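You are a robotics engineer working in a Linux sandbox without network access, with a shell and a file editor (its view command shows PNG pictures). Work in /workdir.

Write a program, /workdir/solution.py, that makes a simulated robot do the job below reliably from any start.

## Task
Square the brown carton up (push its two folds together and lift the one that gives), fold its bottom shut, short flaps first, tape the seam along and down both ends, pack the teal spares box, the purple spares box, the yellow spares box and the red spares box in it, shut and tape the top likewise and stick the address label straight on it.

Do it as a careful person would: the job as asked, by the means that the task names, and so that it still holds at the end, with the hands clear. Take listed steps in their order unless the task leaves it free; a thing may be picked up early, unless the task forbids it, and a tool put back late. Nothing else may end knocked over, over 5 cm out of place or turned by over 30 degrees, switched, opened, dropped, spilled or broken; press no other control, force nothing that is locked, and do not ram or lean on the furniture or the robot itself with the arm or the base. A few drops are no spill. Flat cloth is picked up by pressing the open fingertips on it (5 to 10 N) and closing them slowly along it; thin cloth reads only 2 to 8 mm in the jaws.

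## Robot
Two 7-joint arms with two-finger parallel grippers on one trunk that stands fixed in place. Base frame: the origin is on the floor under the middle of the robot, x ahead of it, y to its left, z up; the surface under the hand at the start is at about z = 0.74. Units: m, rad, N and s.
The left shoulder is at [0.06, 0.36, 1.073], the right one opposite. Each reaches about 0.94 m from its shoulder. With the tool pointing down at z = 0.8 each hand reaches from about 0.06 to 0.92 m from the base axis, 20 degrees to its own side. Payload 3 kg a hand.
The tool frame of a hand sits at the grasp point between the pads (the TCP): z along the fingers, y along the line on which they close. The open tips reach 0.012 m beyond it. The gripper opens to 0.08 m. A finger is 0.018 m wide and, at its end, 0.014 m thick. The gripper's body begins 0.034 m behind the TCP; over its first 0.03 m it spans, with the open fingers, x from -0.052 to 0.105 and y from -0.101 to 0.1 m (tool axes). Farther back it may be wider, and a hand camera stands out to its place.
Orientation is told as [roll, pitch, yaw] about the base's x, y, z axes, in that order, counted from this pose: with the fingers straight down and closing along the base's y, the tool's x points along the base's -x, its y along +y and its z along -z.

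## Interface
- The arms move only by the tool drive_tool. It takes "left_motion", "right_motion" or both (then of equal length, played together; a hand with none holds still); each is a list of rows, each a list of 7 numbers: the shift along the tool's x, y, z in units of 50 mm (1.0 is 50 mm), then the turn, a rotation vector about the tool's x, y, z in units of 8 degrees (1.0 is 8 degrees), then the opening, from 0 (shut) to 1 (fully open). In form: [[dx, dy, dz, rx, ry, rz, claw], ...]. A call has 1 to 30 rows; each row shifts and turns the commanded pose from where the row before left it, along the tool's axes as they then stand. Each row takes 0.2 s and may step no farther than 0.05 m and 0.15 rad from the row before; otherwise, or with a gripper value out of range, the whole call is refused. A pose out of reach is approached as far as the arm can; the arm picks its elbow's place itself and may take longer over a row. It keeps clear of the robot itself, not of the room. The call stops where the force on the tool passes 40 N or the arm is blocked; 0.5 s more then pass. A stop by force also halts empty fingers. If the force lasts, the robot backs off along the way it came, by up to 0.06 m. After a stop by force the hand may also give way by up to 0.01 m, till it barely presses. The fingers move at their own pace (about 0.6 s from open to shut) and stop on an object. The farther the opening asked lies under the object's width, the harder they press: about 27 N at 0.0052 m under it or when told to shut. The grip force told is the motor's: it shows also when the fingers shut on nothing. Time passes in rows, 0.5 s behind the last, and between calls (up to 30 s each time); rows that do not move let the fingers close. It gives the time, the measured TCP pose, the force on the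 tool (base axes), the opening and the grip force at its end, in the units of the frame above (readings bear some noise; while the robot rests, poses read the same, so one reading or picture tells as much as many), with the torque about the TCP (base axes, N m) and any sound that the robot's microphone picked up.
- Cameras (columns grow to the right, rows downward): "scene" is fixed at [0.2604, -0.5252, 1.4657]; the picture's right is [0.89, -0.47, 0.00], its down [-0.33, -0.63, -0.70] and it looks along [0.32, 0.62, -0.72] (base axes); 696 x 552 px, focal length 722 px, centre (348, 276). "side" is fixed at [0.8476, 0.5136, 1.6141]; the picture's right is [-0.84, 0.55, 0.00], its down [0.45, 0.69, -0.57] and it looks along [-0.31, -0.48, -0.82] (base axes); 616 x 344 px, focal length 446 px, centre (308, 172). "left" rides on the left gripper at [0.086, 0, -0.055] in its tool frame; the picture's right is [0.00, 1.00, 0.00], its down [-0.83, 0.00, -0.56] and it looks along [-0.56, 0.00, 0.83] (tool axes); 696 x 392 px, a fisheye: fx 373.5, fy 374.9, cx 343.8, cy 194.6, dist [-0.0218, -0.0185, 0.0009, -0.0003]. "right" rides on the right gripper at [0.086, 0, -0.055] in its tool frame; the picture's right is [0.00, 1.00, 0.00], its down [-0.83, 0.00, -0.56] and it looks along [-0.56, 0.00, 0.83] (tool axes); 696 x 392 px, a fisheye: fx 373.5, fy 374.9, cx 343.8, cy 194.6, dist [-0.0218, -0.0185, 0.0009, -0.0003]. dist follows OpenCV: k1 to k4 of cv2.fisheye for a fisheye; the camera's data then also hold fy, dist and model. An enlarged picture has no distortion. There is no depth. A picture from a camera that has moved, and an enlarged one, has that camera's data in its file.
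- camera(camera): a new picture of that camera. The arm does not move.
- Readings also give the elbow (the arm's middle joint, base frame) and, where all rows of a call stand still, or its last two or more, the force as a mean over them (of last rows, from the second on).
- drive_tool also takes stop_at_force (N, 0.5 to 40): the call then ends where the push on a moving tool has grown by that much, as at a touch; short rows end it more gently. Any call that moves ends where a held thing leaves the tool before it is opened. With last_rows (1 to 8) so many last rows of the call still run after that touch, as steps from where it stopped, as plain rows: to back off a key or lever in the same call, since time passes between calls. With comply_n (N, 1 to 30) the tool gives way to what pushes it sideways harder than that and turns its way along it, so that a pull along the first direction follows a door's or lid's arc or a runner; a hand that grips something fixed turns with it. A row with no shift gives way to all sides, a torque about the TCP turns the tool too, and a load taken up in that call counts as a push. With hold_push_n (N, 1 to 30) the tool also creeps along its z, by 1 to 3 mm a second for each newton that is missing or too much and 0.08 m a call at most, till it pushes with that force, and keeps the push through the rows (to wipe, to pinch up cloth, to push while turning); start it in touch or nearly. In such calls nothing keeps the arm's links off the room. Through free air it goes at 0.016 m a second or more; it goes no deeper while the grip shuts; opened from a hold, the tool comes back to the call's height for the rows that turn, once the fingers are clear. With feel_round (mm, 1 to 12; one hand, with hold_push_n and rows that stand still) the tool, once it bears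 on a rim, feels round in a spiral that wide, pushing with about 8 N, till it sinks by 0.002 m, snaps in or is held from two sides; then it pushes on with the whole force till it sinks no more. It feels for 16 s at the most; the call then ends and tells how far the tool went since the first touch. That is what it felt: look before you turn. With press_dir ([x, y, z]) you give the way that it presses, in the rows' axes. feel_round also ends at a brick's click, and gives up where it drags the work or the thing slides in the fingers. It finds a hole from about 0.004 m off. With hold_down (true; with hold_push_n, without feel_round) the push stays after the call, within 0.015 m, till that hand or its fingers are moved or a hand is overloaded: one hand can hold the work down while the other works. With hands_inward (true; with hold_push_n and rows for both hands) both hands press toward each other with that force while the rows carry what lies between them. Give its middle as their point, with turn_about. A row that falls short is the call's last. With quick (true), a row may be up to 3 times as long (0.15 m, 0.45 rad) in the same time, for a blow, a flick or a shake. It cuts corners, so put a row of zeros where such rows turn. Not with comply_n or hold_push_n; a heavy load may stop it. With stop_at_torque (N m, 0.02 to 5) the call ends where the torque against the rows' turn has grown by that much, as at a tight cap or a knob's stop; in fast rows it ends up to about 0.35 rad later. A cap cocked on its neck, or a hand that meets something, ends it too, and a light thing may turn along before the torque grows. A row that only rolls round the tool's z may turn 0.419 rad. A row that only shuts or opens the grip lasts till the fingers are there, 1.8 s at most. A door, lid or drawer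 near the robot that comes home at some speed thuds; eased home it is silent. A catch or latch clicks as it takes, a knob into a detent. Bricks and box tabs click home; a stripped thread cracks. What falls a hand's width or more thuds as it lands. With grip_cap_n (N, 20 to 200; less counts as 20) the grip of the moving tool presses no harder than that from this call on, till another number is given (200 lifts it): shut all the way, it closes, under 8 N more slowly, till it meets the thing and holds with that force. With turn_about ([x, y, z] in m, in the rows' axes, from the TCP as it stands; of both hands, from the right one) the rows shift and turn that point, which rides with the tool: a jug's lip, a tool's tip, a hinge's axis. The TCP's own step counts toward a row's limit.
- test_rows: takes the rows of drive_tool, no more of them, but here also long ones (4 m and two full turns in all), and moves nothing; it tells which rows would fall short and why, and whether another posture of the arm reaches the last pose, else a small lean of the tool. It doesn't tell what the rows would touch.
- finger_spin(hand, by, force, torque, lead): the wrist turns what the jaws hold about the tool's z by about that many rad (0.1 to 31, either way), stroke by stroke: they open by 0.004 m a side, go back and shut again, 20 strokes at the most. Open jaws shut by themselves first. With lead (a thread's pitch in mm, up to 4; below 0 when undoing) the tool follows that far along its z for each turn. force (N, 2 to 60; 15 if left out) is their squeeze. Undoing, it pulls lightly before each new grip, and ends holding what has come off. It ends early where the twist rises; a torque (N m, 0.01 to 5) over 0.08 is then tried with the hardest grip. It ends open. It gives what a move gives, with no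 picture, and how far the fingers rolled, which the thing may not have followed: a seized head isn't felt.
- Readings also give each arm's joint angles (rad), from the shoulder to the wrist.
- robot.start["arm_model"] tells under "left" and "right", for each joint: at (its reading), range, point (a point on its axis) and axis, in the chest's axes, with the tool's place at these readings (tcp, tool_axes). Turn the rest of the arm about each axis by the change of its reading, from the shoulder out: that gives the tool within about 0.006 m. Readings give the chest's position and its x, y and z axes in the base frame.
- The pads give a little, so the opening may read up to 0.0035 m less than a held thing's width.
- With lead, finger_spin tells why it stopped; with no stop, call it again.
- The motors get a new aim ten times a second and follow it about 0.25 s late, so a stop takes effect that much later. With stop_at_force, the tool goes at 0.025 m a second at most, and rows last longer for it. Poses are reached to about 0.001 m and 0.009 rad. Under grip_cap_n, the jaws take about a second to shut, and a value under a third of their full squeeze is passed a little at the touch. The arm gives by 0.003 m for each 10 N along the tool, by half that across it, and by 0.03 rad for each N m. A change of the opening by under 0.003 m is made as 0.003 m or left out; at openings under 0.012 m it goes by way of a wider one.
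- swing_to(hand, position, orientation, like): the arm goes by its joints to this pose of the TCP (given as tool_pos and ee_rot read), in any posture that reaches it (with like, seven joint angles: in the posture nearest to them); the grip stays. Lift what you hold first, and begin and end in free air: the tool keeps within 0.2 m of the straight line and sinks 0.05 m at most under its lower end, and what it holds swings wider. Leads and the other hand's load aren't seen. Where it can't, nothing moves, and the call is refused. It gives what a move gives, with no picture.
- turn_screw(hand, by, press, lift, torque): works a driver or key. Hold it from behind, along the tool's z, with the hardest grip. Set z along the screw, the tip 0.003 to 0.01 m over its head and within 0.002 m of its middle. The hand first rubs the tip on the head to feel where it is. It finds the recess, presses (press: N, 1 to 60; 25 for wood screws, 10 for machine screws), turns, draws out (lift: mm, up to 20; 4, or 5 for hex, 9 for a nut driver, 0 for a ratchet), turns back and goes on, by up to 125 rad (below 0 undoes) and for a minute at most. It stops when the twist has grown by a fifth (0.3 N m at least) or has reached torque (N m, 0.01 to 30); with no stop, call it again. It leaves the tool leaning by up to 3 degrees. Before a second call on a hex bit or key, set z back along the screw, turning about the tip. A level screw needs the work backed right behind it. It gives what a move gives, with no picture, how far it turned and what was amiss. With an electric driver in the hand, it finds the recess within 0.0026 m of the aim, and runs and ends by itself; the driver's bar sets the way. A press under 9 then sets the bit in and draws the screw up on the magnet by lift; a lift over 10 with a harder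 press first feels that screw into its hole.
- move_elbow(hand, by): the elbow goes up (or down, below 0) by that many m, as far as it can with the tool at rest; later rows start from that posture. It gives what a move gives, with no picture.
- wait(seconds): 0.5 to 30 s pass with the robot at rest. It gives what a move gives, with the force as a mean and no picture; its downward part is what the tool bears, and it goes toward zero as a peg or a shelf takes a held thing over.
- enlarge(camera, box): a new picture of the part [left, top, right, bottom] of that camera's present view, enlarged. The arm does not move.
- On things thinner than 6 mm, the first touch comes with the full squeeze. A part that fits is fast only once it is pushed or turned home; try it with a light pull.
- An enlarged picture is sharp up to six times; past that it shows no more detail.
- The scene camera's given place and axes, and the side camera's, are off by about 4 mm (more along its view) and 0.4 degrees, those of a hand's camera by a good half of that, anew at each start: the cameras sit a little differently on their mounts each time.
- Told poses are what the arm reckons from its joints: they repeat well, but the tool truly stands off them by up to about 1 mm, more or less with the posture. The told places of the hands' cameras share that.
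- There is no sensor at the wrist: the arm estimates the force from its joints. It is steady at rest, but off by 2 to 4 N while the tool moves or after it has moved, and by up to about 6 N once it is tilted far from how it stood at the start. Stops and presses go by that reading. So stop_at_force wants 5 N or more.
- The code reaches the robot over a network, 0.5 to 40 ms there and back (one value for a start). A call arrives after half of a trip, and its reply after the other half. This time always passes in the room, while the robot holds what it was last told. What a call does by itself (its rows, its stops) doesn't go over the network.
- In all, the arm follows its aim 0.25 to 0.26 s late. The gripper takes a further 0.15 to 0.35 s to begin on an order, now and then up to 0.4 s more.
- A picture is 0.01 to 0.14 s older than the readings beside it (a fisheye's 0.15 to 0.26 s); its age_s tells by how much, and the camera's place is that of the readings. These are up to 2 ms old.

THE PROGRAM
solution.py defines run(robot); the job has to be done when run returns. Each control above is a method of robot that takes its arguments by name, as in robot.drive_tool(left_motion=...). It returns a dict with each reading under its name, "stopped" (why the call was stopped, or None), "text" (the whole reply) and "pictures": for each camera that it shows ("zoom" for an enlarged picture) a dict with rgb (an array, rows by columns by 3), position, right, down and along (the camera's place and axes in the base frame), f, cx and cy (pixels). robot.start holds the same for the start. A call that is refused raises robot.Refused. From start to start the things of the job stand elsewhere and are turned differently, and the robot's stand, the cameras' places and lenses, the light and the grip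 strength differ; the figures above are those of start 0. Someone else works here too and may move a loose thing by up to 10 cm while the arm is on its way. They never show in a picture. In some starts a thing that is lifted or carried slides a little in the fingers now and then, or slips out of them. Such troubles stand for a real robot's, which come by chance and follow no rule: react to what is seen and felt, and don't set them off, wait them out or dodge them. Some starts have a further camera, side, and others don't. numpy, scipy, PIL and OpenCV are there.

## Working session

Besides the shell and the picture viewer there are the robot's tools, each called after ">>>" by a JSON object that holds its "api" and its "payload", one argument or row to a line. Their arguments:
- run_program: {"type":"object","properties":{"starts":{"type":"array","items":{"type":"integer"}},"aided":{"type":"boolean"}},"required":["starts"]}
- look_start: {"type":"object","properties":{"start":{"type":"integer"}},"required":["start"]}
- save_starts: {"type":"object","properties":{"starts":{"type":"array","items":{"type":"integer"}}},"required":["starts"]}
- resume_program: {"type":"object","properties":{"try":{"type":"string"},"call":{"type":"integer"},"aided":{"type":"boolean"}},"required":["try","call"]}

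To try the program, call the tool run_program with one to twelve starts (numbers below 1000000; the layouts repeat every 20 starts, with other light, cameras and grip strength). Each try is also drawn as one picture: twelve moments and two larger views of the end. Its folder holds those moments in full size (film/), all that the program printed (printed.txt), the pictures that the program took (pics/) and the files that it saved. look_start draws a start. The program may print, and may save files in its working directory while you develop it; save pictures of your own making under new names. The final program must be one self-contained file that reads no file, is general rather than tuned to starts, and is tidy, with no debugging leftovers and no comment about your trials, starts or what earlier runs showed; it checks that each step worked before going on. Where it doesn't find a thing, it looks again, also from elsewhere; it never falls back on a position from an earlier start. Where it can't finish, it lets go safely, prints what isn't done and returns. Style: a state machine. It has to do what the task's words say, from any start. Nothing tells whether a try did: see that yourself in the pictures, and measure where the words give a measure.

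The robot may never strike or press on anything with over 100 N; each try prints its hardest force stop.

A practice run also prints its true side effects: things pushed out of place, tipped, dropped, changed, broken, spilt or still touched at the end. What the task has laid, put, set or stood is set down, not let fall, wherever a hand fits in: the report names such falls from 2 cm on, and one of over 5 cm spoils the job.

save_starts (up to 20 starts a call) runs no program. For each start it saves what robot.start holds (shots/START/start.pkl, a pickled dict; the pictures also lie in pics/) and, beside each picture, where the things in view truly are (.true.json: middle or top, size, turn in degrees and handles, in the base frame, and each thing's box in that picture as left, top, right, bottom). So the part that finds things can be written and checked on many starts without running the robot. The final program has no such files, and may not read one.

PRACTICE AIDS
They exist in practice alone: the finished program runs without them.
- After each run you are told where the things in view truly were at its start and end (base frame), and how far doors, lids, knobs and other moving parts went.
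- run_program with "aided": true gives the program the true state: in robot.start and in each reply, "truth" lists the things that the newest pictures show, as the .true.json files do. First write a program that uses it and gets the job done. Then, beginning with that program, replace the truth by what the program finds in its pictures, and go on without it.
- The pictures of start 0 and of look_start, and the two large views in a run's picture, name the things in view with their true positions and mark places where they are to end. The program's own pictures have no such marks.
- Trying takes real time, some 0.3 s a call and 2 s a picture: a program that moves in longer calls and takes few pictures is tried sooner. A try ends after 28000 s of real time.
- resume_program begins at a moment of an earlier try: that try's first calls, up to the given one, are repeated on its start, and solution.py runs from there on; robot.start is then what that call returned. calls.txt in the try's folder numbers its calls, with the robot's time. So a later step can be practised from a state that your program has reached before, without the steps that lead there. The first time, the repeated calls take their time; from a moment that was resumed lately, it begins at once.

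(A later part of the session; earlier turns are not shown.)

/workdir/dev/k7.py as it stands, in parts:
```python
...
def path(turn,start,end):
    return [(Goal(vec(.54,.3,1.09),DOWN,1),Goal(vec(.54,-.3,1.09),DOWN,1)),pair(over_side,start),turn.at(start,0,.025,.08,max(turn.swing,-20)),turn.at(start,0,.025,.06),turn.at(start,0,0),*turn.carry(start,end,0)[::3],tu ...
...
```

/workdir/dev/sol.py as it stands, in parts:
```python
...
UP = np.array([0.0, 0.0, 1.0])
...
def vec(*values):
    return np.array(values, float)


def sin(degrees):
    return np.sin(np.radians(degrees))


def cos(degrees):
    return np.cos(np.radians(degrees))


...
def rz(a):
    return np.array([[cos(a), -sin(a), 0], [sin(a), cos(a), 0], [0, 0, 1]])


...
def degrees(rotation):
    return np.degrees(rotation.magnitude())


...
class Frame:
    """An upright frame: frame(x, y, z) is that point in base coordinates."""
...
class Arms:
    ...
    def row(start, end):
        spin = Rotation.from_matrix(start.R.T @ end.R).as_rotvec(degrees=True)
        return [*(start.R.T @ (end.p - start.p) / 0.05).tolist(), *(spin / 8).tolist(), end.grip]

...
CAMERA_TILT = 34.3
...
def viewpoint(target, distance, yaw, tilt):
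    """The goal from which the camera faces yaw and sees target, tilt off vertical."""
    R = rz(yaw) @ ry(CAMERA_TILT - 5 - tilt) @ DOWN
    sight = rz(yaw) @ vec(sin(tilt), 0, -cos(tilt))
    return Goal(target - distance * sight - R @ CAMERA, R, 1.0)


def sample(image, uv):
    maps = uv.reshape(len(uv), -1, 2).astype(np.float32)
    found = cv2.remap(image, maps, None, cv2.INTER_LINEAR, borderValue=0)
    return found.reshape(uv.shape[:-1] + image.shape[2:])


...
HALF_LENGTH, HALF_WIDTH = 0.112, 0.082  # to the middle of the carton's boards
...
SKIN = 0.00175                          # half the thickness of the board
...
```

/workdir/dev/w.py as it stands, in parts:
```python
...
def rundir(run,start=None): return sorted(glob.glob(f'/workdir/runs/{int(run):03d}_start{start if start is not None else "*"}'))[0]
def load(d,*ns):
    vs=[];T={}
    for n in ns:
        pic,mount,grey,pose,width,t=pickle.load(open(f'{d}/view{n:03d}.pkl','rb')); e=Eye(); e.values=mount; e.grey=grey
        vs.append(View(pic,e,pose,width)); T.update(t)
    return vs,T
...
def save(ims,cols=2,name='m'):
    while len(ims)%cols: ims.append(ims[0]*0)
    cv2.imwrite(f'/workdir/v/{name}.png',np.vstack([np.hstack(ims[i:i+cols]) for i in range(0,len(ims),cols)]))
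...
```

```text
truly, parts that move: brown carton back bottom flap turns from 90 (shut) to 0 (open) degrees: 0 at the start, -27.2 to 90.5 on the way, 90 at the end; brown carton front bottom flap turns from 90 (shut) to 0 (open) degrees: 0 at the start, -28.4 to 90.5 on the way, 90 at the end; brown carton left bottom flap turns from 90 (shut) to 0 (open) degrees: 0 at the start, 0 to 160 on the way, 93.9 at the end; brown carton back wall turns from 90 (shut) to 0 (open) degrees: 178 at the start, 45 to 178 on the way, 91.3 at the end; brown carton left wall turns from 90 (shut) to 0 (open) degrees: 2 at the start, 2 to 135 on the way, 88.7 at the end; brown carton back top flap turns from 90 (shut) to 0 (open) degrees: 0 at the start, -35 to 90.4 on the way, 90.1 at the end; brown carton front top flap turns from 90 (shut) to 0 (open) degrees: 0 at the start, -35.3 to 90.4 on the way, 90.4 at the end; brown carton left top flap turns from 90 (shut) to 0 (open) degrees: 0 at the start, 0 to 152.7 on the way, 92.9 at the end
pack: stopped in row 6 (left hand): the held thing left the tool; the commanded pose is now the measured one

start 63: the program ran to its end; ended at 1211 s after 573 calls; force stops 0; side effects: none; picture: runs/110_start63/film.png
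truly, at the start (base frame, m): brown carton middle [0.573, -0.035, 0.742], turned -90.0 degrees; teal spares box middle [0.443, 0.155, 0.76], turned 22.0 degrees; brown carton inside top [0.528, -0.035, 0.823], turned -90.0 degrees; purple spares box middle [0.586, 0.351, 0.761], turned 36.0 degrees; yellow spares box middle [0.432, 0.286, 0.756], turned 140.0 degrees; red spares box middle [0.776, 0.099, 0.752], turned 77.0 degrees; address label middle [0.73, 0.215, 0.815], turned -90.0 degrees; brown carton back wall middle [0.573, -0.195, 0.751], turned to 178.0 degrees (shut 90.0, open 0.0); brown carton back top flap middle [0.664, -0.195, 0.751], turned to 0.0 degrees (shut 90.0, open 0.0); brown carton right wall middle [0.573, -0.225, 0.745], turned to 2.0 degrees (shut 90.0, open 0.0); brown carton right top flap middle [0.661, -0.225, 0.745], turned to -0.0 degrees (shut 90.0, open 0.0); brown carton front top flap middle [0.664, -0.035, 0.742], turned to 0.0 degrees (shut 90.0, open 0.0); brown carton left wall middle [0.573, -0.005, 0.748], turned to 2.0 degrees (shut 90.0, open 0.0); brown carton left top flap middle [0.66, -0.005, 0.748], turned to 0.0 degrees (shut 90.0, open 0.0); brown carton back bottom flap middle [0.482, -0.195, 0.751], turned to 0.0 degrees (shut 90.0, open 0.0); brown carton right bottom flap middle [0.486, -0.225, 0.745], turned to -0.0 degrees (shut 90.0, open 0.0)
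truly, at the end (base frame, m): brown carton middle [0.495, -0.018, 0.792], turned 28.0 degrees; teal spares box middle [0.553, -0.123, 0.764], turned 29.0 degrees; brown carton inside top [0.533, -0.09, 0.748], turned 28.0 degrees; yellow spares box middle [0.552, -0.12, 0.799], turned 119.0 degrees; red spares box middle [0.516, -0.052, 0.798], turned -152.0 degrees; address label middle [0.515, -0.056, 0.845], turned -62.0 degrees; brown carton back top flap middle [0.556, -0.125, 0.843], turned to 90.0 degrees (shut 90.0, open 0.0); brown carton left top flap middle [0.472, -0.122, 0.837], turned to 93.0 degrees (shut 90.0, open 0.0); brown carton back wall middle [0.575, -0.161, 0.792], turned to 91.7 degrees (shut 90.0, open 0.0); red tape gun middle [0.607, -0.437, 0.769], turned 10.0 degrees; brown carton front top flap middle [0.514, -0.054, 0.843], turned to 90.3 degrees (shut 90.0, open 0.0); brown carton left wall middle [0.436, -0.142, 0.792], turned to 88.3 degrees (shut 90.0, open 0.0); brown carton right top flap middle [0.598, -0.057, 0.839], turned to 90.2 degrees (shut 90.0, open 0.0); label feeder middle [0.756, 0.215, 0.777], turned -90.0 degrees; brown carton back bottom flap middle [0.556, -0.125, 0.742], turned to 90.0 degrees (shut 90.0, open 0.0); brown carton left bottom flap middle [0.472, -0.122, 0.747], turned to 92.2 degrees (shut 90.0, open 0.0)
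truly, parts that move: brown carton back wall turns from 90 (shut) to 0 (open) degrees: 178 at the start, 45 to 178 on the way, 91.7 at the end; brown carton back top flap turns from 90 (shut) to 0 (open) degrees: 0 at the start, -35.6 to 90.3 on the way, 90 at the end; brown carton right wall turns from 90 (shut) to 0 (open) degrees: 2 at the start, 2 to 135 on the way, 88.3 at the end; brown carton right top flap turns from 90 (shut) to 0 (open) degrees: -0 at the start, -0 to 147.3 on the way, 90.2 at the end; brown carton front top flap turns from 90 (shut) to 0 (open) degrees: 0 at the start, -34.5 to 90.4 on the way, 90.3 at the end; brown carton left wall turns from 90 (shut) to 0 (open) degrees: 2 at the start, 2 to 135 on the way, 88.3 at the end; brown carton left top flap turns from 90 (shut) to 0 (open) degrees: 0 at the start, 0 to 152.8 on the way, 93 at the end; brown carton back bottom flap turns from 90 (shut) to 0 (open) degrees: 0 at the start, -28.6 to 90.4 on the way, 90 at the end
clear: stopped in row 6 (left hand): the held thing left the tool; the commanded pose is now the measured one
pack: the left hand did not get hold of the thing

start 64: the program ran to its end; ended at 1314 s after 642 calls; force stops 0; side effects: none; picture: runs/110_start64/film.png
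truly, at the start (base frame, m): brown carton middle [0.526, 0.041, 0.742], turned -102.0 degrees; teal spares box middle [0.444, 0.299, 0.76], turned -165.0 degrees; brown carton inside top [0.482, 0.051, 0.823], turned -102.0 degrees; purple spares box middle [0.394, 0.177, 0.761], turned 153.0 degrees; yellow spares box middle [0.61, 0.413, 0.756], turned 3.0 degrees; red spares box middle [0.551, 0.23, 0.752], turned -14.0 degrees; address label middle [0.702, 0.186, 0.815], turned -72.0 degrees; brown carton back top flap middle [0.582, -0.134, 0.751], turned to 0.0 degrees (shut 90.0, open 0.0); brown carton right top flap middle [0.571, -0.163, 0.745], turned to -0.0 degrees (shut 90.0, open 0.0); carton leaflet middle [0.923, -0.105, 0.873], turned -87.0 degrees; brown carton back wall middle [0.492, -0.115, 0.751], turned to 178.0 degrees (shut 90.0, open 0.0); brown carton front top flap middle [0.615, 0.022, 0.742], turned to 0.0 degrees (shut 90.0, open 0.0); brown carton right wall middle [0.486, -0.145, 0.745], turned to 2.0 degrees (shut 90.0, open 0.0); brown carton left top flap middle [0.618, 0.052, 0.748], turned to 0.0 degrees (shut 90.0, open 0.0); label feeder middle [0.727, 0.194, 0.777], turned -72.0 degrees; brown carton left wall middle [0.532, 0.071, 0.748], turned to 2.0 degrees (shut 90.0, open 0.0)
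truly, at the end (base frame, m): brown carton middle [0.494, -0.019, 0.792], turned 28.0 degrees; teal spares box middle [0.555, -0.123, 0.763], turned -151.0 degrees; brown carton inside top [0.533, -0.091, 0.748], turned 28.0 degrees; purple spares box middle [0.517, -0.055, 0.764], turned 28.0 degrees; yellow spares box middle [0.554, -0.12, 0.799], turned 29.0 degrees; red spares box middle [0.515, -0.052, 0.798], turned -152.0 degrees; address label middle [0.523, -0.052, 0.845], turned -62.0 degrees; brown carton back top flap middle [0.556, -0.126, 0.843], turned to 90.0 degrees (shut 90.0, open 0.0); brown carton left top flap middle [0.472, -0.123, 0.837], turned to 93.6 degrees (shut 90.0, open 0.0); brown carton back wall middle [0.575, -0.162, 0.792], turned to 91.4 degrees (shut 90.0, open 0.0); red tape gun middle [0.615, -0.417, 0.769], turned -11.0 degrees; brown carton front top flap middle [0.514, -0.055, 0.843], turned to 90.4 degrees (shut 90.0, open 0.0); brown carton left wall middle [0.436, -0.144, 0.792], turned to 88.6 degrees (shut 90.0, open 0.0); brown carton right top flap middle [0.598, -0.057, 0.838], turned to 91.4 degrees (shut 90.0, open 0.0); label feeder middle [0.727, 0.194, 0.777], turned -72.0 degrees; brown carton back bottom flap middle [0.556, -0.126, 0.742], turned to 90.0 degrees (shut 90.0, open 0.0)
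truly, parts that move: brown carton back top flap turns from 90 (shut) to 0 (open) degrees: 0 at the start, -35.9 to 90.4 on the way, 90 at the end; brown carton right top flap turns from 90 (shut) to 0 (open) degrees: -0 at the start, -0 to 150 on the way, 91.4 at the end; brown carton back wall turns from 90 (shut) to 0 (open) degrees: 178 at the start, 45 to 178 on the way, 91.4 at the end; brown carton front top flap turns from 90 (shut) to 0 (open) degrees: 0 at the start, -36.6 to 90.4 on the way, 90.4 at the end; brown carton right wall turns from 90 (shut) to 0 (open) degrees: 2 at the start, 2 to 135 on the way, 88.6 at the end; brown carton left top flap turns from 90 (shut) to 0 (open) degrees: 0 at the start, 0 to 153.7 on the way, 93.6 at the end; brown carton left wall turns from 90 (shut) to 0 (open) degrees: 2 at the start, 2 to 135 on the way, 88.6 at the end; brown carton left bottom flap turns from 90 (shut) to 0 (open) degrees: 0 at the start, 0 to 161.4 on the way, 94.7 at the end
pack: the left hand did not get hold of the thing

start 65: the program ran to its end; ended at 1199 s after 557 calls; force stops 0; side effects: none; picture: runs/110_start65/film.png
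truly, at the start (base frame, m): brown carton middle [0.524, 0.04, 0.742], turned -69.0 degrees; teal spares box middle [0.629, 0.349, 0.76], turned -138.0 degrees; brown carton inside top [0.483, 0.024, 0.823], turned -69.0 degrees; purple spares box middle [0.593, 0.245, 0.761], turned 67.0 degrees; yellow spares box middle [0.462, 0.233, 0.756], turned -22.0 degrees; red spares box middle [0.491, 0.346, 0.752], turned -132.0 degrees; address label middle [0.703, 0.205, 0.815], turned -102.0 degrees; brown carton left bottom flap middle [0.432, 0.036, 0.748], turned to 0.0 degrees (shut 90.0, open 0.0); brown carton front bottom flap middle [0.439, 0.007, 0.742], turned to 0.0 degrees (shut 90.0, open 0.0); brown carton back bottom flap middle [0.497, -0.142, 0.751], turned to 0.0 degrees (shut 90.0, open 0.0); brown carton left wall middle [0.514, 0.068, 0.748], turned to 2.0 degrees (shut 90.0, open 0.0); brown carton right bottom flap middle [0.511, -0.169, 0.745], turned to -0.0 degrees (shut 90.0, open 0.0); brown carton back wall middle [0.582, -0.109, 0.751], turned to 178.0 degrees (shut 90.0, open 0.0); brown carton right wall middle [0.593, -0.138, 0.745], turned to 2.0 degrees (shut 90.0, open 0.0); label feeder middle [0.729, 0.199, 0.777], turned -102.0 degrees; brown carton left top flap middle [0.595, 0.099, 0.748], turned to 0.0 degrees (shut 90.0, open 0.0)
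truly, at the end (base frame, m): brown carton middle [0.488, -0.023, 0.792], turned 28.0 degrees; teal spares box middle [0.55, -0.126, 0.763], turned -151.0 degrees; brown carton inside top [0.527, -0.095, 0.748], turned 28.0 degrees; purple spares box middle [0.512, -0.058, 0.764], turned -151.0 degrees; yellow spares box middle [0.549, -0.123, 0.799], turned -61.0 degrees; red spares box middle [0.511, -0.057, 0.798], turned 29.0 degrees; address label middle [0.52, -0.054, 0.845], turned -62.0 degrees; brown carton back top flap middle [0.552, -0.128, 0.843], turned to 90.1 degrees (shut 90.0, open 0.0); brown carton left top flap middle [0.466, -0.126, 0.839], turned to 90.0 degrees (shut 90.0, open 0.0); brown carton back wall middle [0.571, -0.164, 0.792], turned to 92.4 degrees (shut 90.0, open 0.0); red tape gun middle [0.582, -0.446, 0.769], turned 11.0 degrees; brown carton front top flap middle [0.507, -0.059, 0.843], turned to 90.3 degrees (shut 90.0, open 0.0); brown carton left wall middle [0.431, -0.146, 0.792], turned to 87.6 degrees (shut 90.0, open 0.0); brown carton right top flap middle [0.593, -0.061, 0.834], turned to 96.9 degrees (shut 90.0, open 0.0); label feeder middle [0.729, 0.199, 0.777], turned -102.0 degrees; brown carton back bottom flap middle [0.552, -0.128, 0.742], turned to 90.0 degrees (shut 90.0, open 0.0)
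truly, parts that move: brown carton left bottom flap turns from 90 (shut) to 0 (open) degrees: 0 at the start, 0 to 161.1 on the way, 94.4 at the end; brown carton front bottom flap turns from 90 (shut) to 0 (open) degrees: 0 at the start, -26.2 to 90.4 on the way, 90 at the end; brown carton back bottom flap turns from 90 (shut) to 0 (open) degrees: 0 at the start, -28.2 to 90.3 on the way, 90 at the end; brown carton left wall turns from 90 (shut) to 0 (open) degrees: 2 at the start, 2 to 135 on the way, 87.6 at the end; brown carton right bottom flap turns from 90 (shut) to 0 (open) degrees: -0 at the start, -0 to 146.8 on the way, 89.7 at the end; brown carton back wall turns from 90 (shut) to 0 (open) degrees: 178 at the start, 45 to 178 on the way, 92.4 at the end; brown carton right wall turns from 90 (shut) to 0 (open) degrees: 2 at the start, 2 to 135 on the way, 87.6 at the end; brown carton left top flap turns from 90 (shut) to 0 (open) degrees: 0 at the start, 0 to 146.4 on the way, 90 at the end
pack: the carton has moved

start 66: the program ran to its end; ended at 1113 s after 507 calls; force stops 0; side effects: none; picture: runs/110_start66/film.png
truly, at the start (base frame, m): brown carton middle [0.48, -0.072, 0.742], turned -82.0 degrees; teal spares box middle [0.64, 0.364, 0.76], turned -93.0 degrees; brown carton inside top [0.436, -0.078, 0.823], turned -82.0 degrees; purple spares box middle [0.578, 0.242, 0.761], turned -102.0 degrees; yellow spares box middle [0.463, 0.169, 0.756], turned 165.0 degrees; red spares box middle [0.465, 0.268, 0.752], turned 159.0 degrees; address label middle [0.759, 0.119, 0.815], turned -130.0 degrees; brown carton back top flap middle [0.593, -0.218, 0.751], turned to 0.0 degrees (shut 90.0, open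 0.0); brown carton back wall middle [0.502, -0.23, 0.751], turned to 178.0 degrees (shut 90.0, open 0.0); brown carton front top flap middle [0.571, -0.059, 0.742], turned to 0.0 degrees (shut 90.0, open 0.0); brown carton left top flap middle [0.563, -0.03, 0.748], turned to 0.0 degrees (shut 90.0, open 0.0); brown carton left wall middle [0.476, -0.042, 0.748], turned to 2.0 degrees (shut 90.0, open 0.0); brown carton right top flap middle [0.593, -0.248, 0.745], turned to -0.0 degrees (shut 90.0, open 0.0); brown carton right wall middle [0.506, -0.26, 0.745], turned to 2.0 degrees (shut 90.0, open 0.0); brown carton back bottom flap middle [0.412, -0.243, 0.751], turned to 0.0 degrees (shut 90.0, open 0.0); brown carton front bottom flap middle [0.39, -0.084, 0.742], turned to 0.0 degrees (shut 90.0, open 0.0)
truly, at the end (base frame, m): brown carton middle [0.493, -0.019, 0.792], turned 29.0 degrees; teal spares box middle [0.555, -0.121, 0.763], turned -150.0 degrees; brown carton inside top [0.532, -0.091, 0.748], turned 29.0 degrees; purple spares box middle [0.518, -0.055, 0.764], turned 29.0 degrees; yellow spares box middle [0.553, -0.119, 0.799], turned -150.0 degrees; red spares box middle [0.515, -0.052, 0.798], turned 30.0 degrees; address label middle [0.514, -0.056, 0.845], turned -62.0 degrees; brown carton back top flap middle [0.558, -0.124, 0.843], turned to 90.0 degrees (shut 90.0, open 0.0); brown carton left top flap middle [0.472, -0.123, 0.837], turned to 93.3 degrees (shut 90.0, open 0.0); brown carton back wall middle [0.578, -0.159, 0.792], turned to 92.4 degrees (shut 90.0, open 0.0); brown carton left wall middle [0.438, -0.144, 0.792], turned to 87.6 degrees (shut 90.0, open 0.0); brown carton front top flap middle [0.512, -0.055,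 0.843], turned to 90.3 degrees (shut 90.0, open 0.0); brown carton right top flap middle [0.598, -0.056, 0.839], turned to 90.4 degrees (shut 90.0, open 0.0); brown carton back bottom flap middle [0.558, -0.124, 0.742], turned to 90.0 degrees (shut 90.0, open 0.0); brown carton left bottom flap middle [0.472, -0.123, 0.748], turned to 93.4 degrees (shut 90.0, open 0.0); red tape gun middle [0.697, -0.463, 0.769], turned 6.0 degrees
truly, parts that move: brown carton back top flap turns from 90 (shut) to 0 (open) degrees: 0 at the start, -36.2 to 90.3 on the way, 90 at the end; brown carton back wall turns from 90 (shut) to 0 (open) degrees: 178 at the start, 45 to 178 on the way, 92.4 at the end; brown carton front top flap turns from 90 (shut) to 0 (open) degrees: 0 at the start, -35 to 90.4 on the way, 90.3 at the end; brown carton left top flap turns from 90 (shut) to 0 (open) degrees: 0 at the start, 0 to 153.3 on the way, 93.3 at the end; brown carton left wall turns from 90 (shut) to 0 (open) degrees: 2 at the start, 2 to 135 on the way, 87.6 at the end; brown carton right top flap turns from 90 (shut) to 0 (open) degrees: -0 at the start, -0 to 148.5 on the way, 90.4 at the end; brown carton right wall turns from 90 (shut) to 0 (open) degrees: 2 at the start, 2 to 135 on the way, 87.6 at the end; brown carton back bottom flap turns from 90 (shut) to 0 (open) degrees: 0 at the start, -28.1 to 90.3 on the way, 90 at the end

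start 67: the program ran to its end; ended at 1226 s after 576 calls; force stops 0; side effects: none; picture: runs/110_start67/film.png
truly, at the start (base frame, m): brown carton middle [0.482, 0.039, 0.742], turned -82.0 degrees; teal spares box middle [0.419, 0.385, 0.76], turned 49.0 degrees; brown carton inside top [0.438, 0.033, 0.823], turned -82.0 degrees; purple spares box middle [0.472, 0.277, 0.761], turned 3.0 degrees; yellow spares box middle [0.522, 0.43, 0.756], turned 39.0 degrees; red spares box middle [0.585, 0.273, 0.752], turned -96.0 degrees; address label middle [0.713, 0.142, 0.815], turned -81.0 degrees; brown carton front bottom flap middle [0.392, 0.027, 0.742], turned to 0.0 degrees (shut 90.0, open 0.0); brown carton back bottom flap middle [0.413, -0.132, 0.751], turned to 0.0 degrees (shut 90.0, open 0.0); brown carton left bottom flap middle [0.392, 0.057, 0.748], turned to 0.0 degrees (shut 90.0, open 0.0); brown carton back wall middle [0.503, -0.12, 0.751], turned to 178.0 degrees (shut 90.0, open 0.0); brown carton left wall middle [0.478, 0.069, 0.748], turned to 2.0 degrees (shut 90.0, open 0.0); brown carton right bottom flap middle [0.42, -0.161, 0.745], turned to -0.0 degrees (shut 90.0, open 0.0); brown carton right wall middle [0.507, -0.15, 0.745], turned to 2.0 degrees (shut 90.0, open 0.0); brown carton left top flap middle [0.565, 0.08, 0.748], turned to 0.0 degrees (shut 90.0, open 0.0); brown carton front top flap middle [0.573, 0.051, 0.742], turned to 0.0 degrees (shut 90.0, open 0.0)
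truly, at the end (base frame, m): brown carton middle [0.493, -0.018, 0.792], turned 28.0 degrees; teal spares box middle [0.555, -0.123, 0.763], turned 29.0 degrees; brown carton inside top [0.532, -0.09, 0.748], turned 28.0 degrees; purple spares box middle [0.518, -0.055, 0.764], turned -151.0 degrees; yellow spares box middle [0.553, -0.118, 0.799], turned 29.0 degrees; red spares box middle [0.515, -0.05, 0.798], turned 29.0 degrees; address label middle [0.523, -0.051, 0.845], turned -61.0 degrees; brown carton back top flap middle [0.557, -0.123, 0.843], turned to 90.0 degrees (shut 90.0, open 0.0); brown carton left top flap middle [0.471, -0.121, 0.837], turned to 92.5 degrees (shut 90.0, open 0.0); brown carton back wall middle [0.577, -0.159, 0.792], turned to 92.3 degrees (shut 90.0, open 0.0); red tape gun middle [0.542, -0.419, 0.769], turned 17.0 degrees; brown carton front top flap middle [0.512, -0.054, 0.843], turned to 90.3 degrees (shut 90.0, open 0.0); brown carton left wall middle [0.437, -0.142, 0.792], turned to 87.7 degrees (shut 90.0, open 0.0); brown carton right top flap middle [0.598, -0.056, 0.836], turned to 94.0 degrees (shut 90.0, open 0.0); brown carton back bottom flap middle [0.557, -0.123, 0.742], turned to 90.0 degrees (shut 90.0, open 0.0); brown carton left bottom flap middle [0.471, -0.121, 0.748], turned to 92.7 degrees (shut 90.0, open 0.0)
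truly, parts that move: brown carton front bottom flap turns from 90 (shut) to 0 (open) degrees: 0 at the start, -28.2 to 90.4 on the way, 90 at the end; brown carton back bottom flap turns from 90 (shut) to 0 (open) degrees: 0 at the start, -28.3 to 90.4 on the way, 90 at the end; brown carton left bottom flap turns from 90 (shut) to 0 (open) degrees: 0 at the start, 0 to 157.9 on the way, 92.7 at the end; brown carton back wall turns from 90 (shut) to 0 (open) degrees: 178 at the start, 45 to 178 on the way, 92.3 at the end; brown carton left wall turns from 90 (shut) to 0 (open) degrees: 2 at the start, 2 to 135 on the way, 87.7 at the end; brown carton right bottom flap turns from 90 (shut) to 0 (open) degrees: -0 at the start, -0 to 151.1 on the way, 89.7 at the end; brown carton right wall turns from 90 (shut) to 0 (open) degrees: 2 at the start, 2 to 135 on the way, 87.7 at the end; brown carton left top flap turns from 90 (shut) to 0 (open) degrees: 0 at the start, 0 to 152.1 on the way, 92.5 at the end
pack: the teal box has slid in the fingers
pack: the teal box has slid in the fingers

start 68: the program ran to its end; ended at 1538 s after 723 calls; force stops 0; side effects: none; picture: runs/110_start68/film.png
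truly, at the start (base frame, m): brown carton middle [0.616, 0.159, 0.742], turned -99.0 degrees; teal spares box middle [0.579, 0.383, 0.76], turned -154.0 degrees; brown carton inside top [0.572, 0.166, 0.823], turned -99.0 degrees; purple spares box middle [0.432, 0.288, 0.761], turned 72.0 degrees; yellow spares box middle [0.478, 0.367, 0.756], turned 162.0 degrees; red spares box middle [0.516, 0.542, 0.752], turned -123.0 degrees; address label middle [0.698, 0.419, 0.815], turned -102.0 degrees; brown carton back bottom flap middle [0.501, 0.016, 0.751], turned to 0.0 degrees (shut 90.0, open 0.0); brown carton right bottom flap middle [0.5, -0.014, 0.745], turned to -0.0 degrees (shut 90.0, open 0.0); brown carton back wall middle [0.591, 0.001, 0.751], turned to 178.0 degrees (shut 90.0, open 0.0); brown carton right wall middle [0.586, -0.028, 0.745], turned to 2.0 degrees (shut 90.0, open 0.0); brown carton front bottom flap middle [0.526, 0.174, 0.742], turned to 0.0 degrees (shut 90.0, open 0.0); brown carton left bottom flap middle [0.535, 0.203, 0.748], turned to 0.0 degrees (shut 90.0, open 0.0); brown carton back top flap middle [0.681, -0.013, 0.751], turned to 0.0 degrees (shut 90.0, open 0.0); brown carton left wall middle [0.621, 0.189, 0.748], turned to 2.0 degrees (shut 90.0, open 0.0); brown carton right top flap middle [0.672, -0.042, 0.745], turned to -0.0 degrees (shut 90.0, open 0.0)
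truly, at the end (base frame, m): brown carton middle [0.492, -0.021, 0.792], turned 29.0 degrees; teal spares box middle [0.55, -0.124, 0.763], turned -151.0 degrees; brown carton inside top [0.531, -0.093, 0.748], turned 29.0 degrees; purple spares box middle [0.513, -0.059, 0.764], turned -151.0 degrees; yellow spares box middle [0.55, -0.123, 0.799], turned -151.0 degrees; address label middle [0.522, -0.054, 0.845], turned -62.0 degrees; brown carton back top flap middle [0.554, -0.127, 0.843], turned to 90.0 degrees (shut 90.0, open 0.0); brown carton left top flap middle [0.47, -0.125, 0.839], turned to 90.0 degrees (shut 90.0, open 0.0); red tape gun middle [0.592, -0.314, 0.769], turned 16.0 degrees; brown carton back wall middle [0.573, -0.163, 0.792], turned to 91.3 degrees (shut 90.0, open 0.0); brown carton front top flap middle [0.511, -0.057, 0.843], turned to 90.3 degrees (shut 90.0, open 0.0); brown carton left wall middle [0.434, -0.146, 0.792], turned to 88.7 degrees (shut 90.0, open 0.0); brown carton right top flap middle [0.595, -0.059, 0.839], turned to 90.3 degrees (shut 90.0, open 0.0); label feeder middle [0.724, 0.414, 0.777], turned -102.0 degrees; brown carton back bottom flap middle [0.554, -0.127, 0.742], turned to 90.0 degrees (shut 90.0, open 0.0); brown carton left bottom flap middle [0.47, -0.125, 0.749], turned to 94.9 degrees (shut 90.0, open 0.0)
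truly, parts that move: brown carton back bottom flap turns from 90 (shut) to 0 (open) degrees: 0 at the start, -27.3 to 90.5 on the way, 90 at the end; brown carton right bottom flap turns from 90 (shut) to 0 (open) degrees: -0 at the start, -0 to 144.8 on the way, 89.7 at the end; brown carton back wall turns from 90 (shut) to 0 (open) degrees: 178 at the start, 45 to 178 on the way, 91.3 at the end; brown carton right wall turns from 90 (shut) to 0 (open) degrees: 2 at the start, 2 to 135 on the way, 88.7 at the end; brown carton front bottom flap turns from 90 (shut) to 0 (open) degrees: 0 at the start, -27.2 to 90.6 on the way, 90 at the end; brown carton left bottom flap turns from 90 (shut) to 0 (open) degrees: 0 at the start, 0 to 161.8 on the way, 94.9 at the end; brown carton back top flap turns from 90 (shut) to 0 (open) degrees: 0 at the start, -35.9 to 90.3 on the way, 90 at the end; brown carton left wall turns from 90 (shut) to 0 (open) degrees: 2 at the start, 2 to 135 on the way, 88.7 at the end
clear: stopped in row 8 (right hand): the held thing left the tool; the commanded pose is now the measured one
tape: stopped in row 12 (right hand): the held thing left the tool; the commanded pose is now the measured one

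start 69: the program ran to its end; ended at 1569 s after 744 calls; force stops 0; side effects: none; picture: runs/110_start69/film.png
truly, at the start (base frame, m): brown carton middle [0.483, -0.061, 0.742], turned -90.0 degrees; teal spares box middle [0.356, 0.342, 0.76], turned -24.0 degrees; brown carton inside top [0.439, -0.061, 0.823], turned -90.0 degrees; purple spares box middle [0.37, 0.115, 0.761], turned -103.0 degrees; yellow spares box middle [0.444, 0.243, 0.756], turned 66.0 degrees; red spares box middle [0.545, 0.331, 0.752], turned 161.0 degrees; address label middle [0.556, 0.165, 0.815], turned -78.0 degrees; brown carton left top flap middle [0.571, -0.032, 0.748], turned to 0.0 degrees (shut 90.0, open 0.0); brown carton front top flap middle [0.575, -0.062, 0.742], turned to 0.0 degrees (shut 90.0, open 0.0); brown carton left wall middle [0.484, -0.031, 0.748], turned to 2.0 degrees (shut 90.0, open 0.0); label feeder middle [0.582, 0.17, 0.777], turned -78.0 degrees; brown carton back top flap middle [0.574, -0.222, 0.751], turned to 0.0 degrees (shut 90.0, open 0.0); brown carton back wall middle [0.482, -0.221, 0.751], turned to 178.0 degrees (shut 90.0, open 0.0); brown carton left bottom flap middle [0.396, -0.031, 0.748], turned to 0.0 degrees (shut 90.0, open 0.0); brown carton right top flap middle [0.57, -0.252, 0.745], turned to -0.0 degrees (shut 90.0, open 0.0); brown carton front bottom flap middle [0.392, -0.061, 0.742], turned to 0.0 degrees (shut 90.0, open 0.0)
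truly, at the end (base frame, m): brown carton middle [0.436, -0.063, 0.792], turned 29.0 degrees; teal spares box middle [0.498, -0.164, 0.764], turned -151.0 degrees; brown carton inside top [0.476, -0.134, 0.748], turned 29.0 degrees; purple spares box middle [0.459, -0.098, 0.764], turned 29.0 degrees; yellow spares box middle [0.497, -0.163, 0.8], turned 29.0 degrees; red spares box middle [0.46, -0.097, 0.798], turned 29.0 degrees; address label middle [0.468, -0.094, 0.845], turned -60.0 degrees; brown carton back top flap middle [0.501, -0.167, 0.843], turned to 90.1 degrees (shut 90.0, open 0.0); brown carton back wall middle [0.521, -0.203, 0.792], turned to 92.3 degrees (shut 90.0, open 0.0); brown carton left top flap middle [0.415, -0.166, 0.839], turned to 90.0 degrees (shut 90.0, open 0.0); red tape gun middle [0.545, -0.452, 0.769], turned 14.0 degrees; label feeder middle [0.582, 0.17, 0.777], turned -78.0 degrees; brown carton right top flap middle [0.542, -0.1, 0.836], turned to 94.6 degrees (shut 90.0, open 0.0); brown carton front top flap middle [0.456, -0.098, 0.843], turned to 90.3 degrees (shut 90.0, open 0.0); brown carton left wall middle [0.381, -0.187, 0.792], turned to 87.7 degrees (shut 90.0, open 0.0); brown carton back bottom flap middle [0.501, -0.167, 0.742], turned to 90.0 degrees (shut 90.0, open 0.0)
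truly, parts that move: brown carton left top flap turns from 90 (shut) to 0 (open) degrees: 0 at the start, 0 to 144.1 on the way, 90 at the end; brown carton front top flap turns from 90 (shut) to 0 (open) degrees: 0 at the start, -35.9 to 90.3 on the way, 90.3 at the end; brown carton left wall turns from 90 (shut) to 0 (open) degrees: 2 at the start, 2 to 135 on the way, 87.7 at the end; brown carton back top flap turns from 90 (shut) to 0 (open) degrees: 0 at the start, -36.4 to 90.4 on the way, 90.1 at the end; brown carton back wall turns from 90 (shut) to 0 (open) degrees: 178 at the start, 45 to 178 on the way, 92.3 at the end; brown carton left bottom flap turns from 90 (shut) to 0 (open) degrees: 0 at the start, 0 to 157 on the way, 91.9 at the end; brown carton right top flap turns from 90 (shut) to 0 (open) degrees: -0 at the start, -0 to 155.4 on the way, 94.6 at the end; brown carton front bottom flap turns from 90 (shut) to 0 (open) degrees: 0 at the start, -28.1 to 90.4 on the way, 90 at the end
tape: the tape gun has slid in the fingers
check_tape: the tape is not as it should be
tape: the tape was not cut
```

```bash
cd /workdir; cat dev/ends.py; ls runs/110_start69/ runs/110_start69/film | head -30; ls runs/110_start69/pics | wc -l; ls runs/110_start69/pics | tail -6; cat runs/110_start69/pics/$(ls runs/110_start69/pics | tail -2 | head -1) | head -c 600; tail -3 runs/110_start69/calls.txt
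```

```text
"""rectified views of both ends and the top after check_tape: ends.py run start..."""
from w import *
import re,os
def rect(v,o,a,b,w,h,k=2500):
    g=np.stack(np.meshgrid(np.arange(-w,w,1/k),np.arange(-h,h,1/k)),-1)
    return sample(v.picture['rgb'],v.project(o+g[...,:1]*a+g[...,1:]*b))[...,::-1]
def best(vs,o,n):
    def sc(v):
        s=v.picture['position']-o; uv=v.project(o[None])
        return s@n/np.linalg.norm(s)**3*(sample(v.open,uv[None])[0,0]>.5)
    return max(vs,key=sc)
rows=[]
for st in sys.argv[2:]:
    d=rundir(sys.argv[1],st); L=re.findall(r'^\[(\d+)\|\d+s\] (\w+)',open(d+'/log.txt').read(),re.M)+[('999','end')]
    row=[]
    for (n,s),(m,_) in zip(L,L[1:]):
        if s!='check_tape' or m=='999': continue
        ns=[i for i in range(int(n),int(m)+1) if os.path.exists(f'{d}/view{i:03d}.pkl')]
        vs,T=load(d,*ns); top=ck(d,int(m))['carton'].top.moved(z=SKIN); X,Y=top.R[:,0],top.R[:,1]; w=HALF_LENGTH+SKIN
        ims=[rect(best(vs,top(-w,0,-.04),-X),top(-w,0,-.045),-Y,-UP,.04,.06,1600),rect(best(vs,top(),UP),top(),X,-Y,.12,.06,1600)[:,:][:192],rect(best(vs,top(w,0,-.04),X),top(w,0,-.045),Y,-UP,.04,.06,1600)]
        im=np.hstack([i[:192] for i in ims]); im=cv2.convertScaleAbs(im,alpha=1.5); cv2.putText(im,f'{st}:{n}',(2,12),0,.45,(255,255,255)); row.append(im)
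    rows+=row
save(rows,2)
runs/110_start69/:
calls.txt
film
film.png
pics
printed.txt
solution.py

runs/110_start69/film:
00_0s.png
01_35s.png
02_72s.png
03_155s.png
04_218s.png
05_350s.png
06_537s.png
07_748s.png
08_978s.png
09_1148s.png
10_1359s.png
11_1569s.png
408
776_left.json
776_left.png
777_right.json
777_right.png
799_left.json
799_left.png
{"position": [0.4359, -0.1601, 1.1397], "right": [-0.4947, 0.869, -0.0007], "down": [0.8408, 0.4789, 0.2523], "along": [0.2196, 0.1241, -0.9676], "f": 373.5, "cx": 343.8, "cy": 194.6, "fy": 374.9, "dist": [-0.0218, -0.0185, 0.0009, -0.0003], "model": "fisheye", "age_s": 0.202}742 1565.8 s camera
743 1566.6 s drive_tool
744 1568.9 s swing_to
```

```bash
cd /workdir/dev; cat > fin.py <<'E'
"""rectified views from the program's own pictures of a self-contained run: fin.py run start..."""
from w import *
import json,os
def view(f):
    j={k:np.array(v) if isinstance(v,list) else v for k,v in json.load(open(f)).items()}; j['rgb']=cv2.imread(f[:-4]+'png')[...,::-1].copy(); return j
def proj(p,P):
    q=(P-p['position'])@np.array([p['right'],p['down'],p['along']]).T; r=np.hypot(q[...,0],q[...,1]); a=np.arctan2(r,q[...,2]); a=a*np.polyval([*p['dist'][::-1],1],a*a)
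    return q[...,:2]*(a/r)[...,None]*(p['f'],p['fy'])+(p['cx'],p['cy'])
def rect(p,o,a,b,w,h,k=1100):
    g=np.stack(np.meshgrid(np.arange(round(2*w*k))/k-w,np.arange(round(2*h*k))/k-h),-1)
    im=sample(p['rgb'],proj(p,o+g[...,:1]*a+g[...,1:]*b))[...,::-1]; return cv2.convertScaleAbs(im,alpha=min(2.5,140/im.mean()))
def aim(p,d,tilt):
    yaw=np.degrees(np.arctan2(-p['right'][0],p['right'][1])); return p['position']+d*rz(yaw)@vec(sin(tilt),0,-cos(tilt)),yaw
z35=(viewpoint(vec(0,0,0),.3,0,35).R@vec(-sin(CAMERA_TILT),0,cos(CAMERA_TILT)))[2]
rows=[]
for st in sys.argv[2:]:
    fs=sorted(glob.glob(rundir(sys.argv[1],st)+'/pics/*.json'),key=lambda f:int(os.path.basename(f).split('_')[0])); fs=[f for f in fs if f.endswith(('left.json','right.json'))]
    J=[json.load(open(f)) for f in fs]; row=[]
    for i in range(len(fs)-1):
        if 'left' in fs[i] and 'right' in fs[i+1] and all(abs(j['along'][2]-z35)<.012 and j['position'][2]<1.2 for j in J[i:i+2]):
            L,R=view(fs[i]),view(fs[i+1]); (a,ya),(b,yb)=aim(L,.3,35),aim(R,.3,35); c=(a+b)/2
            if abs(np.linalg.norm(a-b)-.2)>.02: continue
            top=Frame(c[0],c[1],np.degrees(np.arctan2(*(a-b)[1::-1])),c[2]+.02); X,Y=top.R[:,0],top.R[:,1]; w=HALF_LENGTH+SKIN
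            t1,t2=rect(R,top(-.06),X,-Y,.06,.05),rect(L,top(.06),X,-Y,.06,.05)
            im=np.hstack([rect(R,top(-w,0,-.035),-Y,-UP,.04,.05),t1,t2,rect(L,top(w,0,-.035),Y,-UP,.04,.05)]); cv2.putText(im,f'{st}:{os.path.basename(fs[i])[:3]}',(2,12),0,.45,(255,255,255)); row.append(im)
    P=view(fs[-1]); c,yaw=aim(P,.3,10); f=Frame(c[0],c[1],yaw,c[2]); lab=rect(P,f(),f.R[:,0],-f.R[:,1],.13,.1,550)
    while len(row)<2: row.append(np.zeros((110,440,3),np.uint8))
    for k in range(0,len(row),2): rows.append(np.hstack([row[k],row[min(k+1,len(row)-1)],lab]))
save(rows,1)
E
python3 fin.py 110 60 61 62 63 64 65 66 67 68 69
```

```text
(no output)
```

View /workdir/v/m.png

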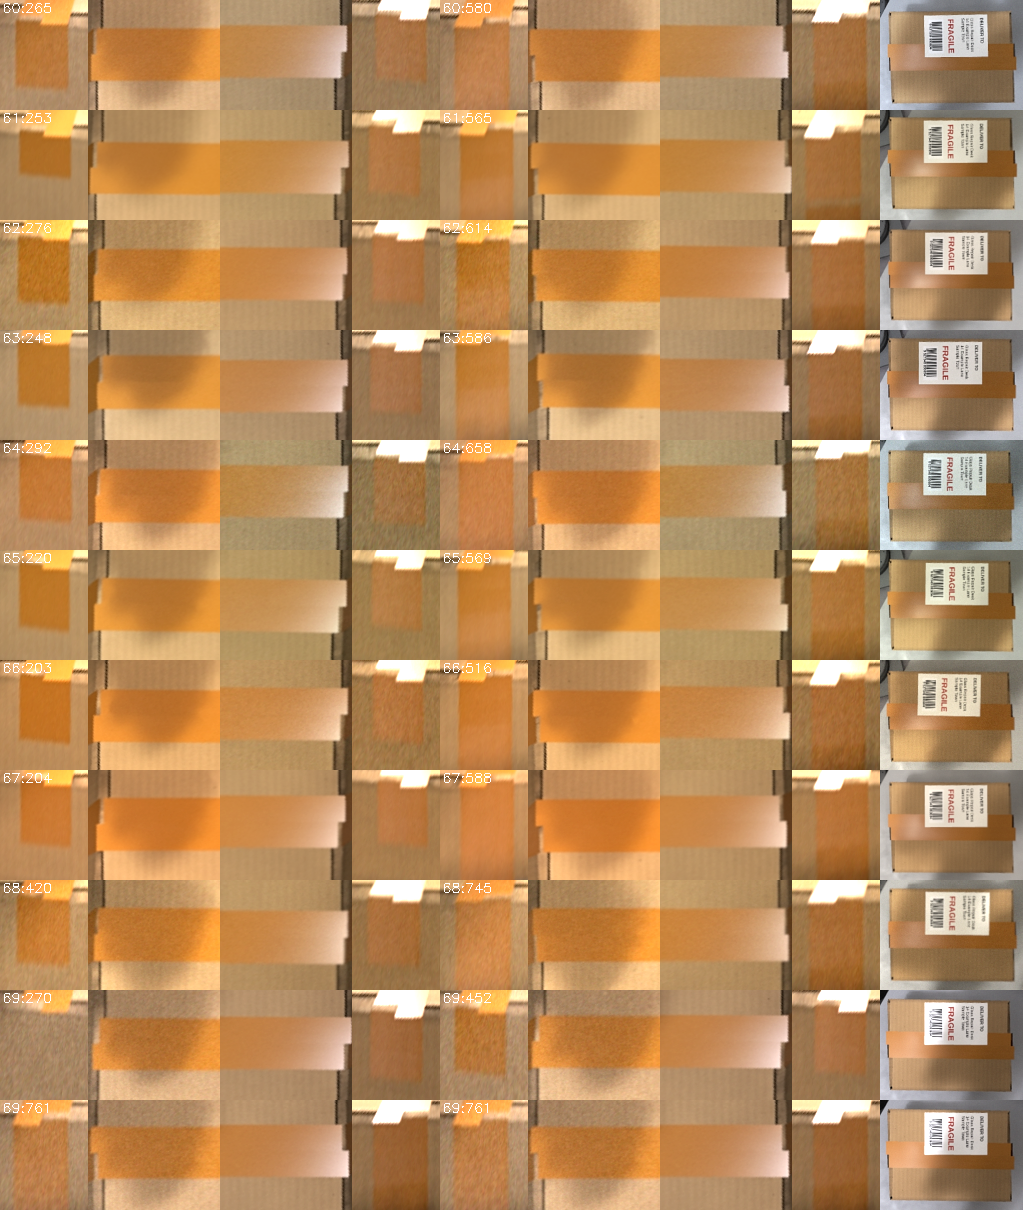

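```bash
cd /workdir; cp solution.py dev/good_110.py; dev/S
```

```text
(no output)
```

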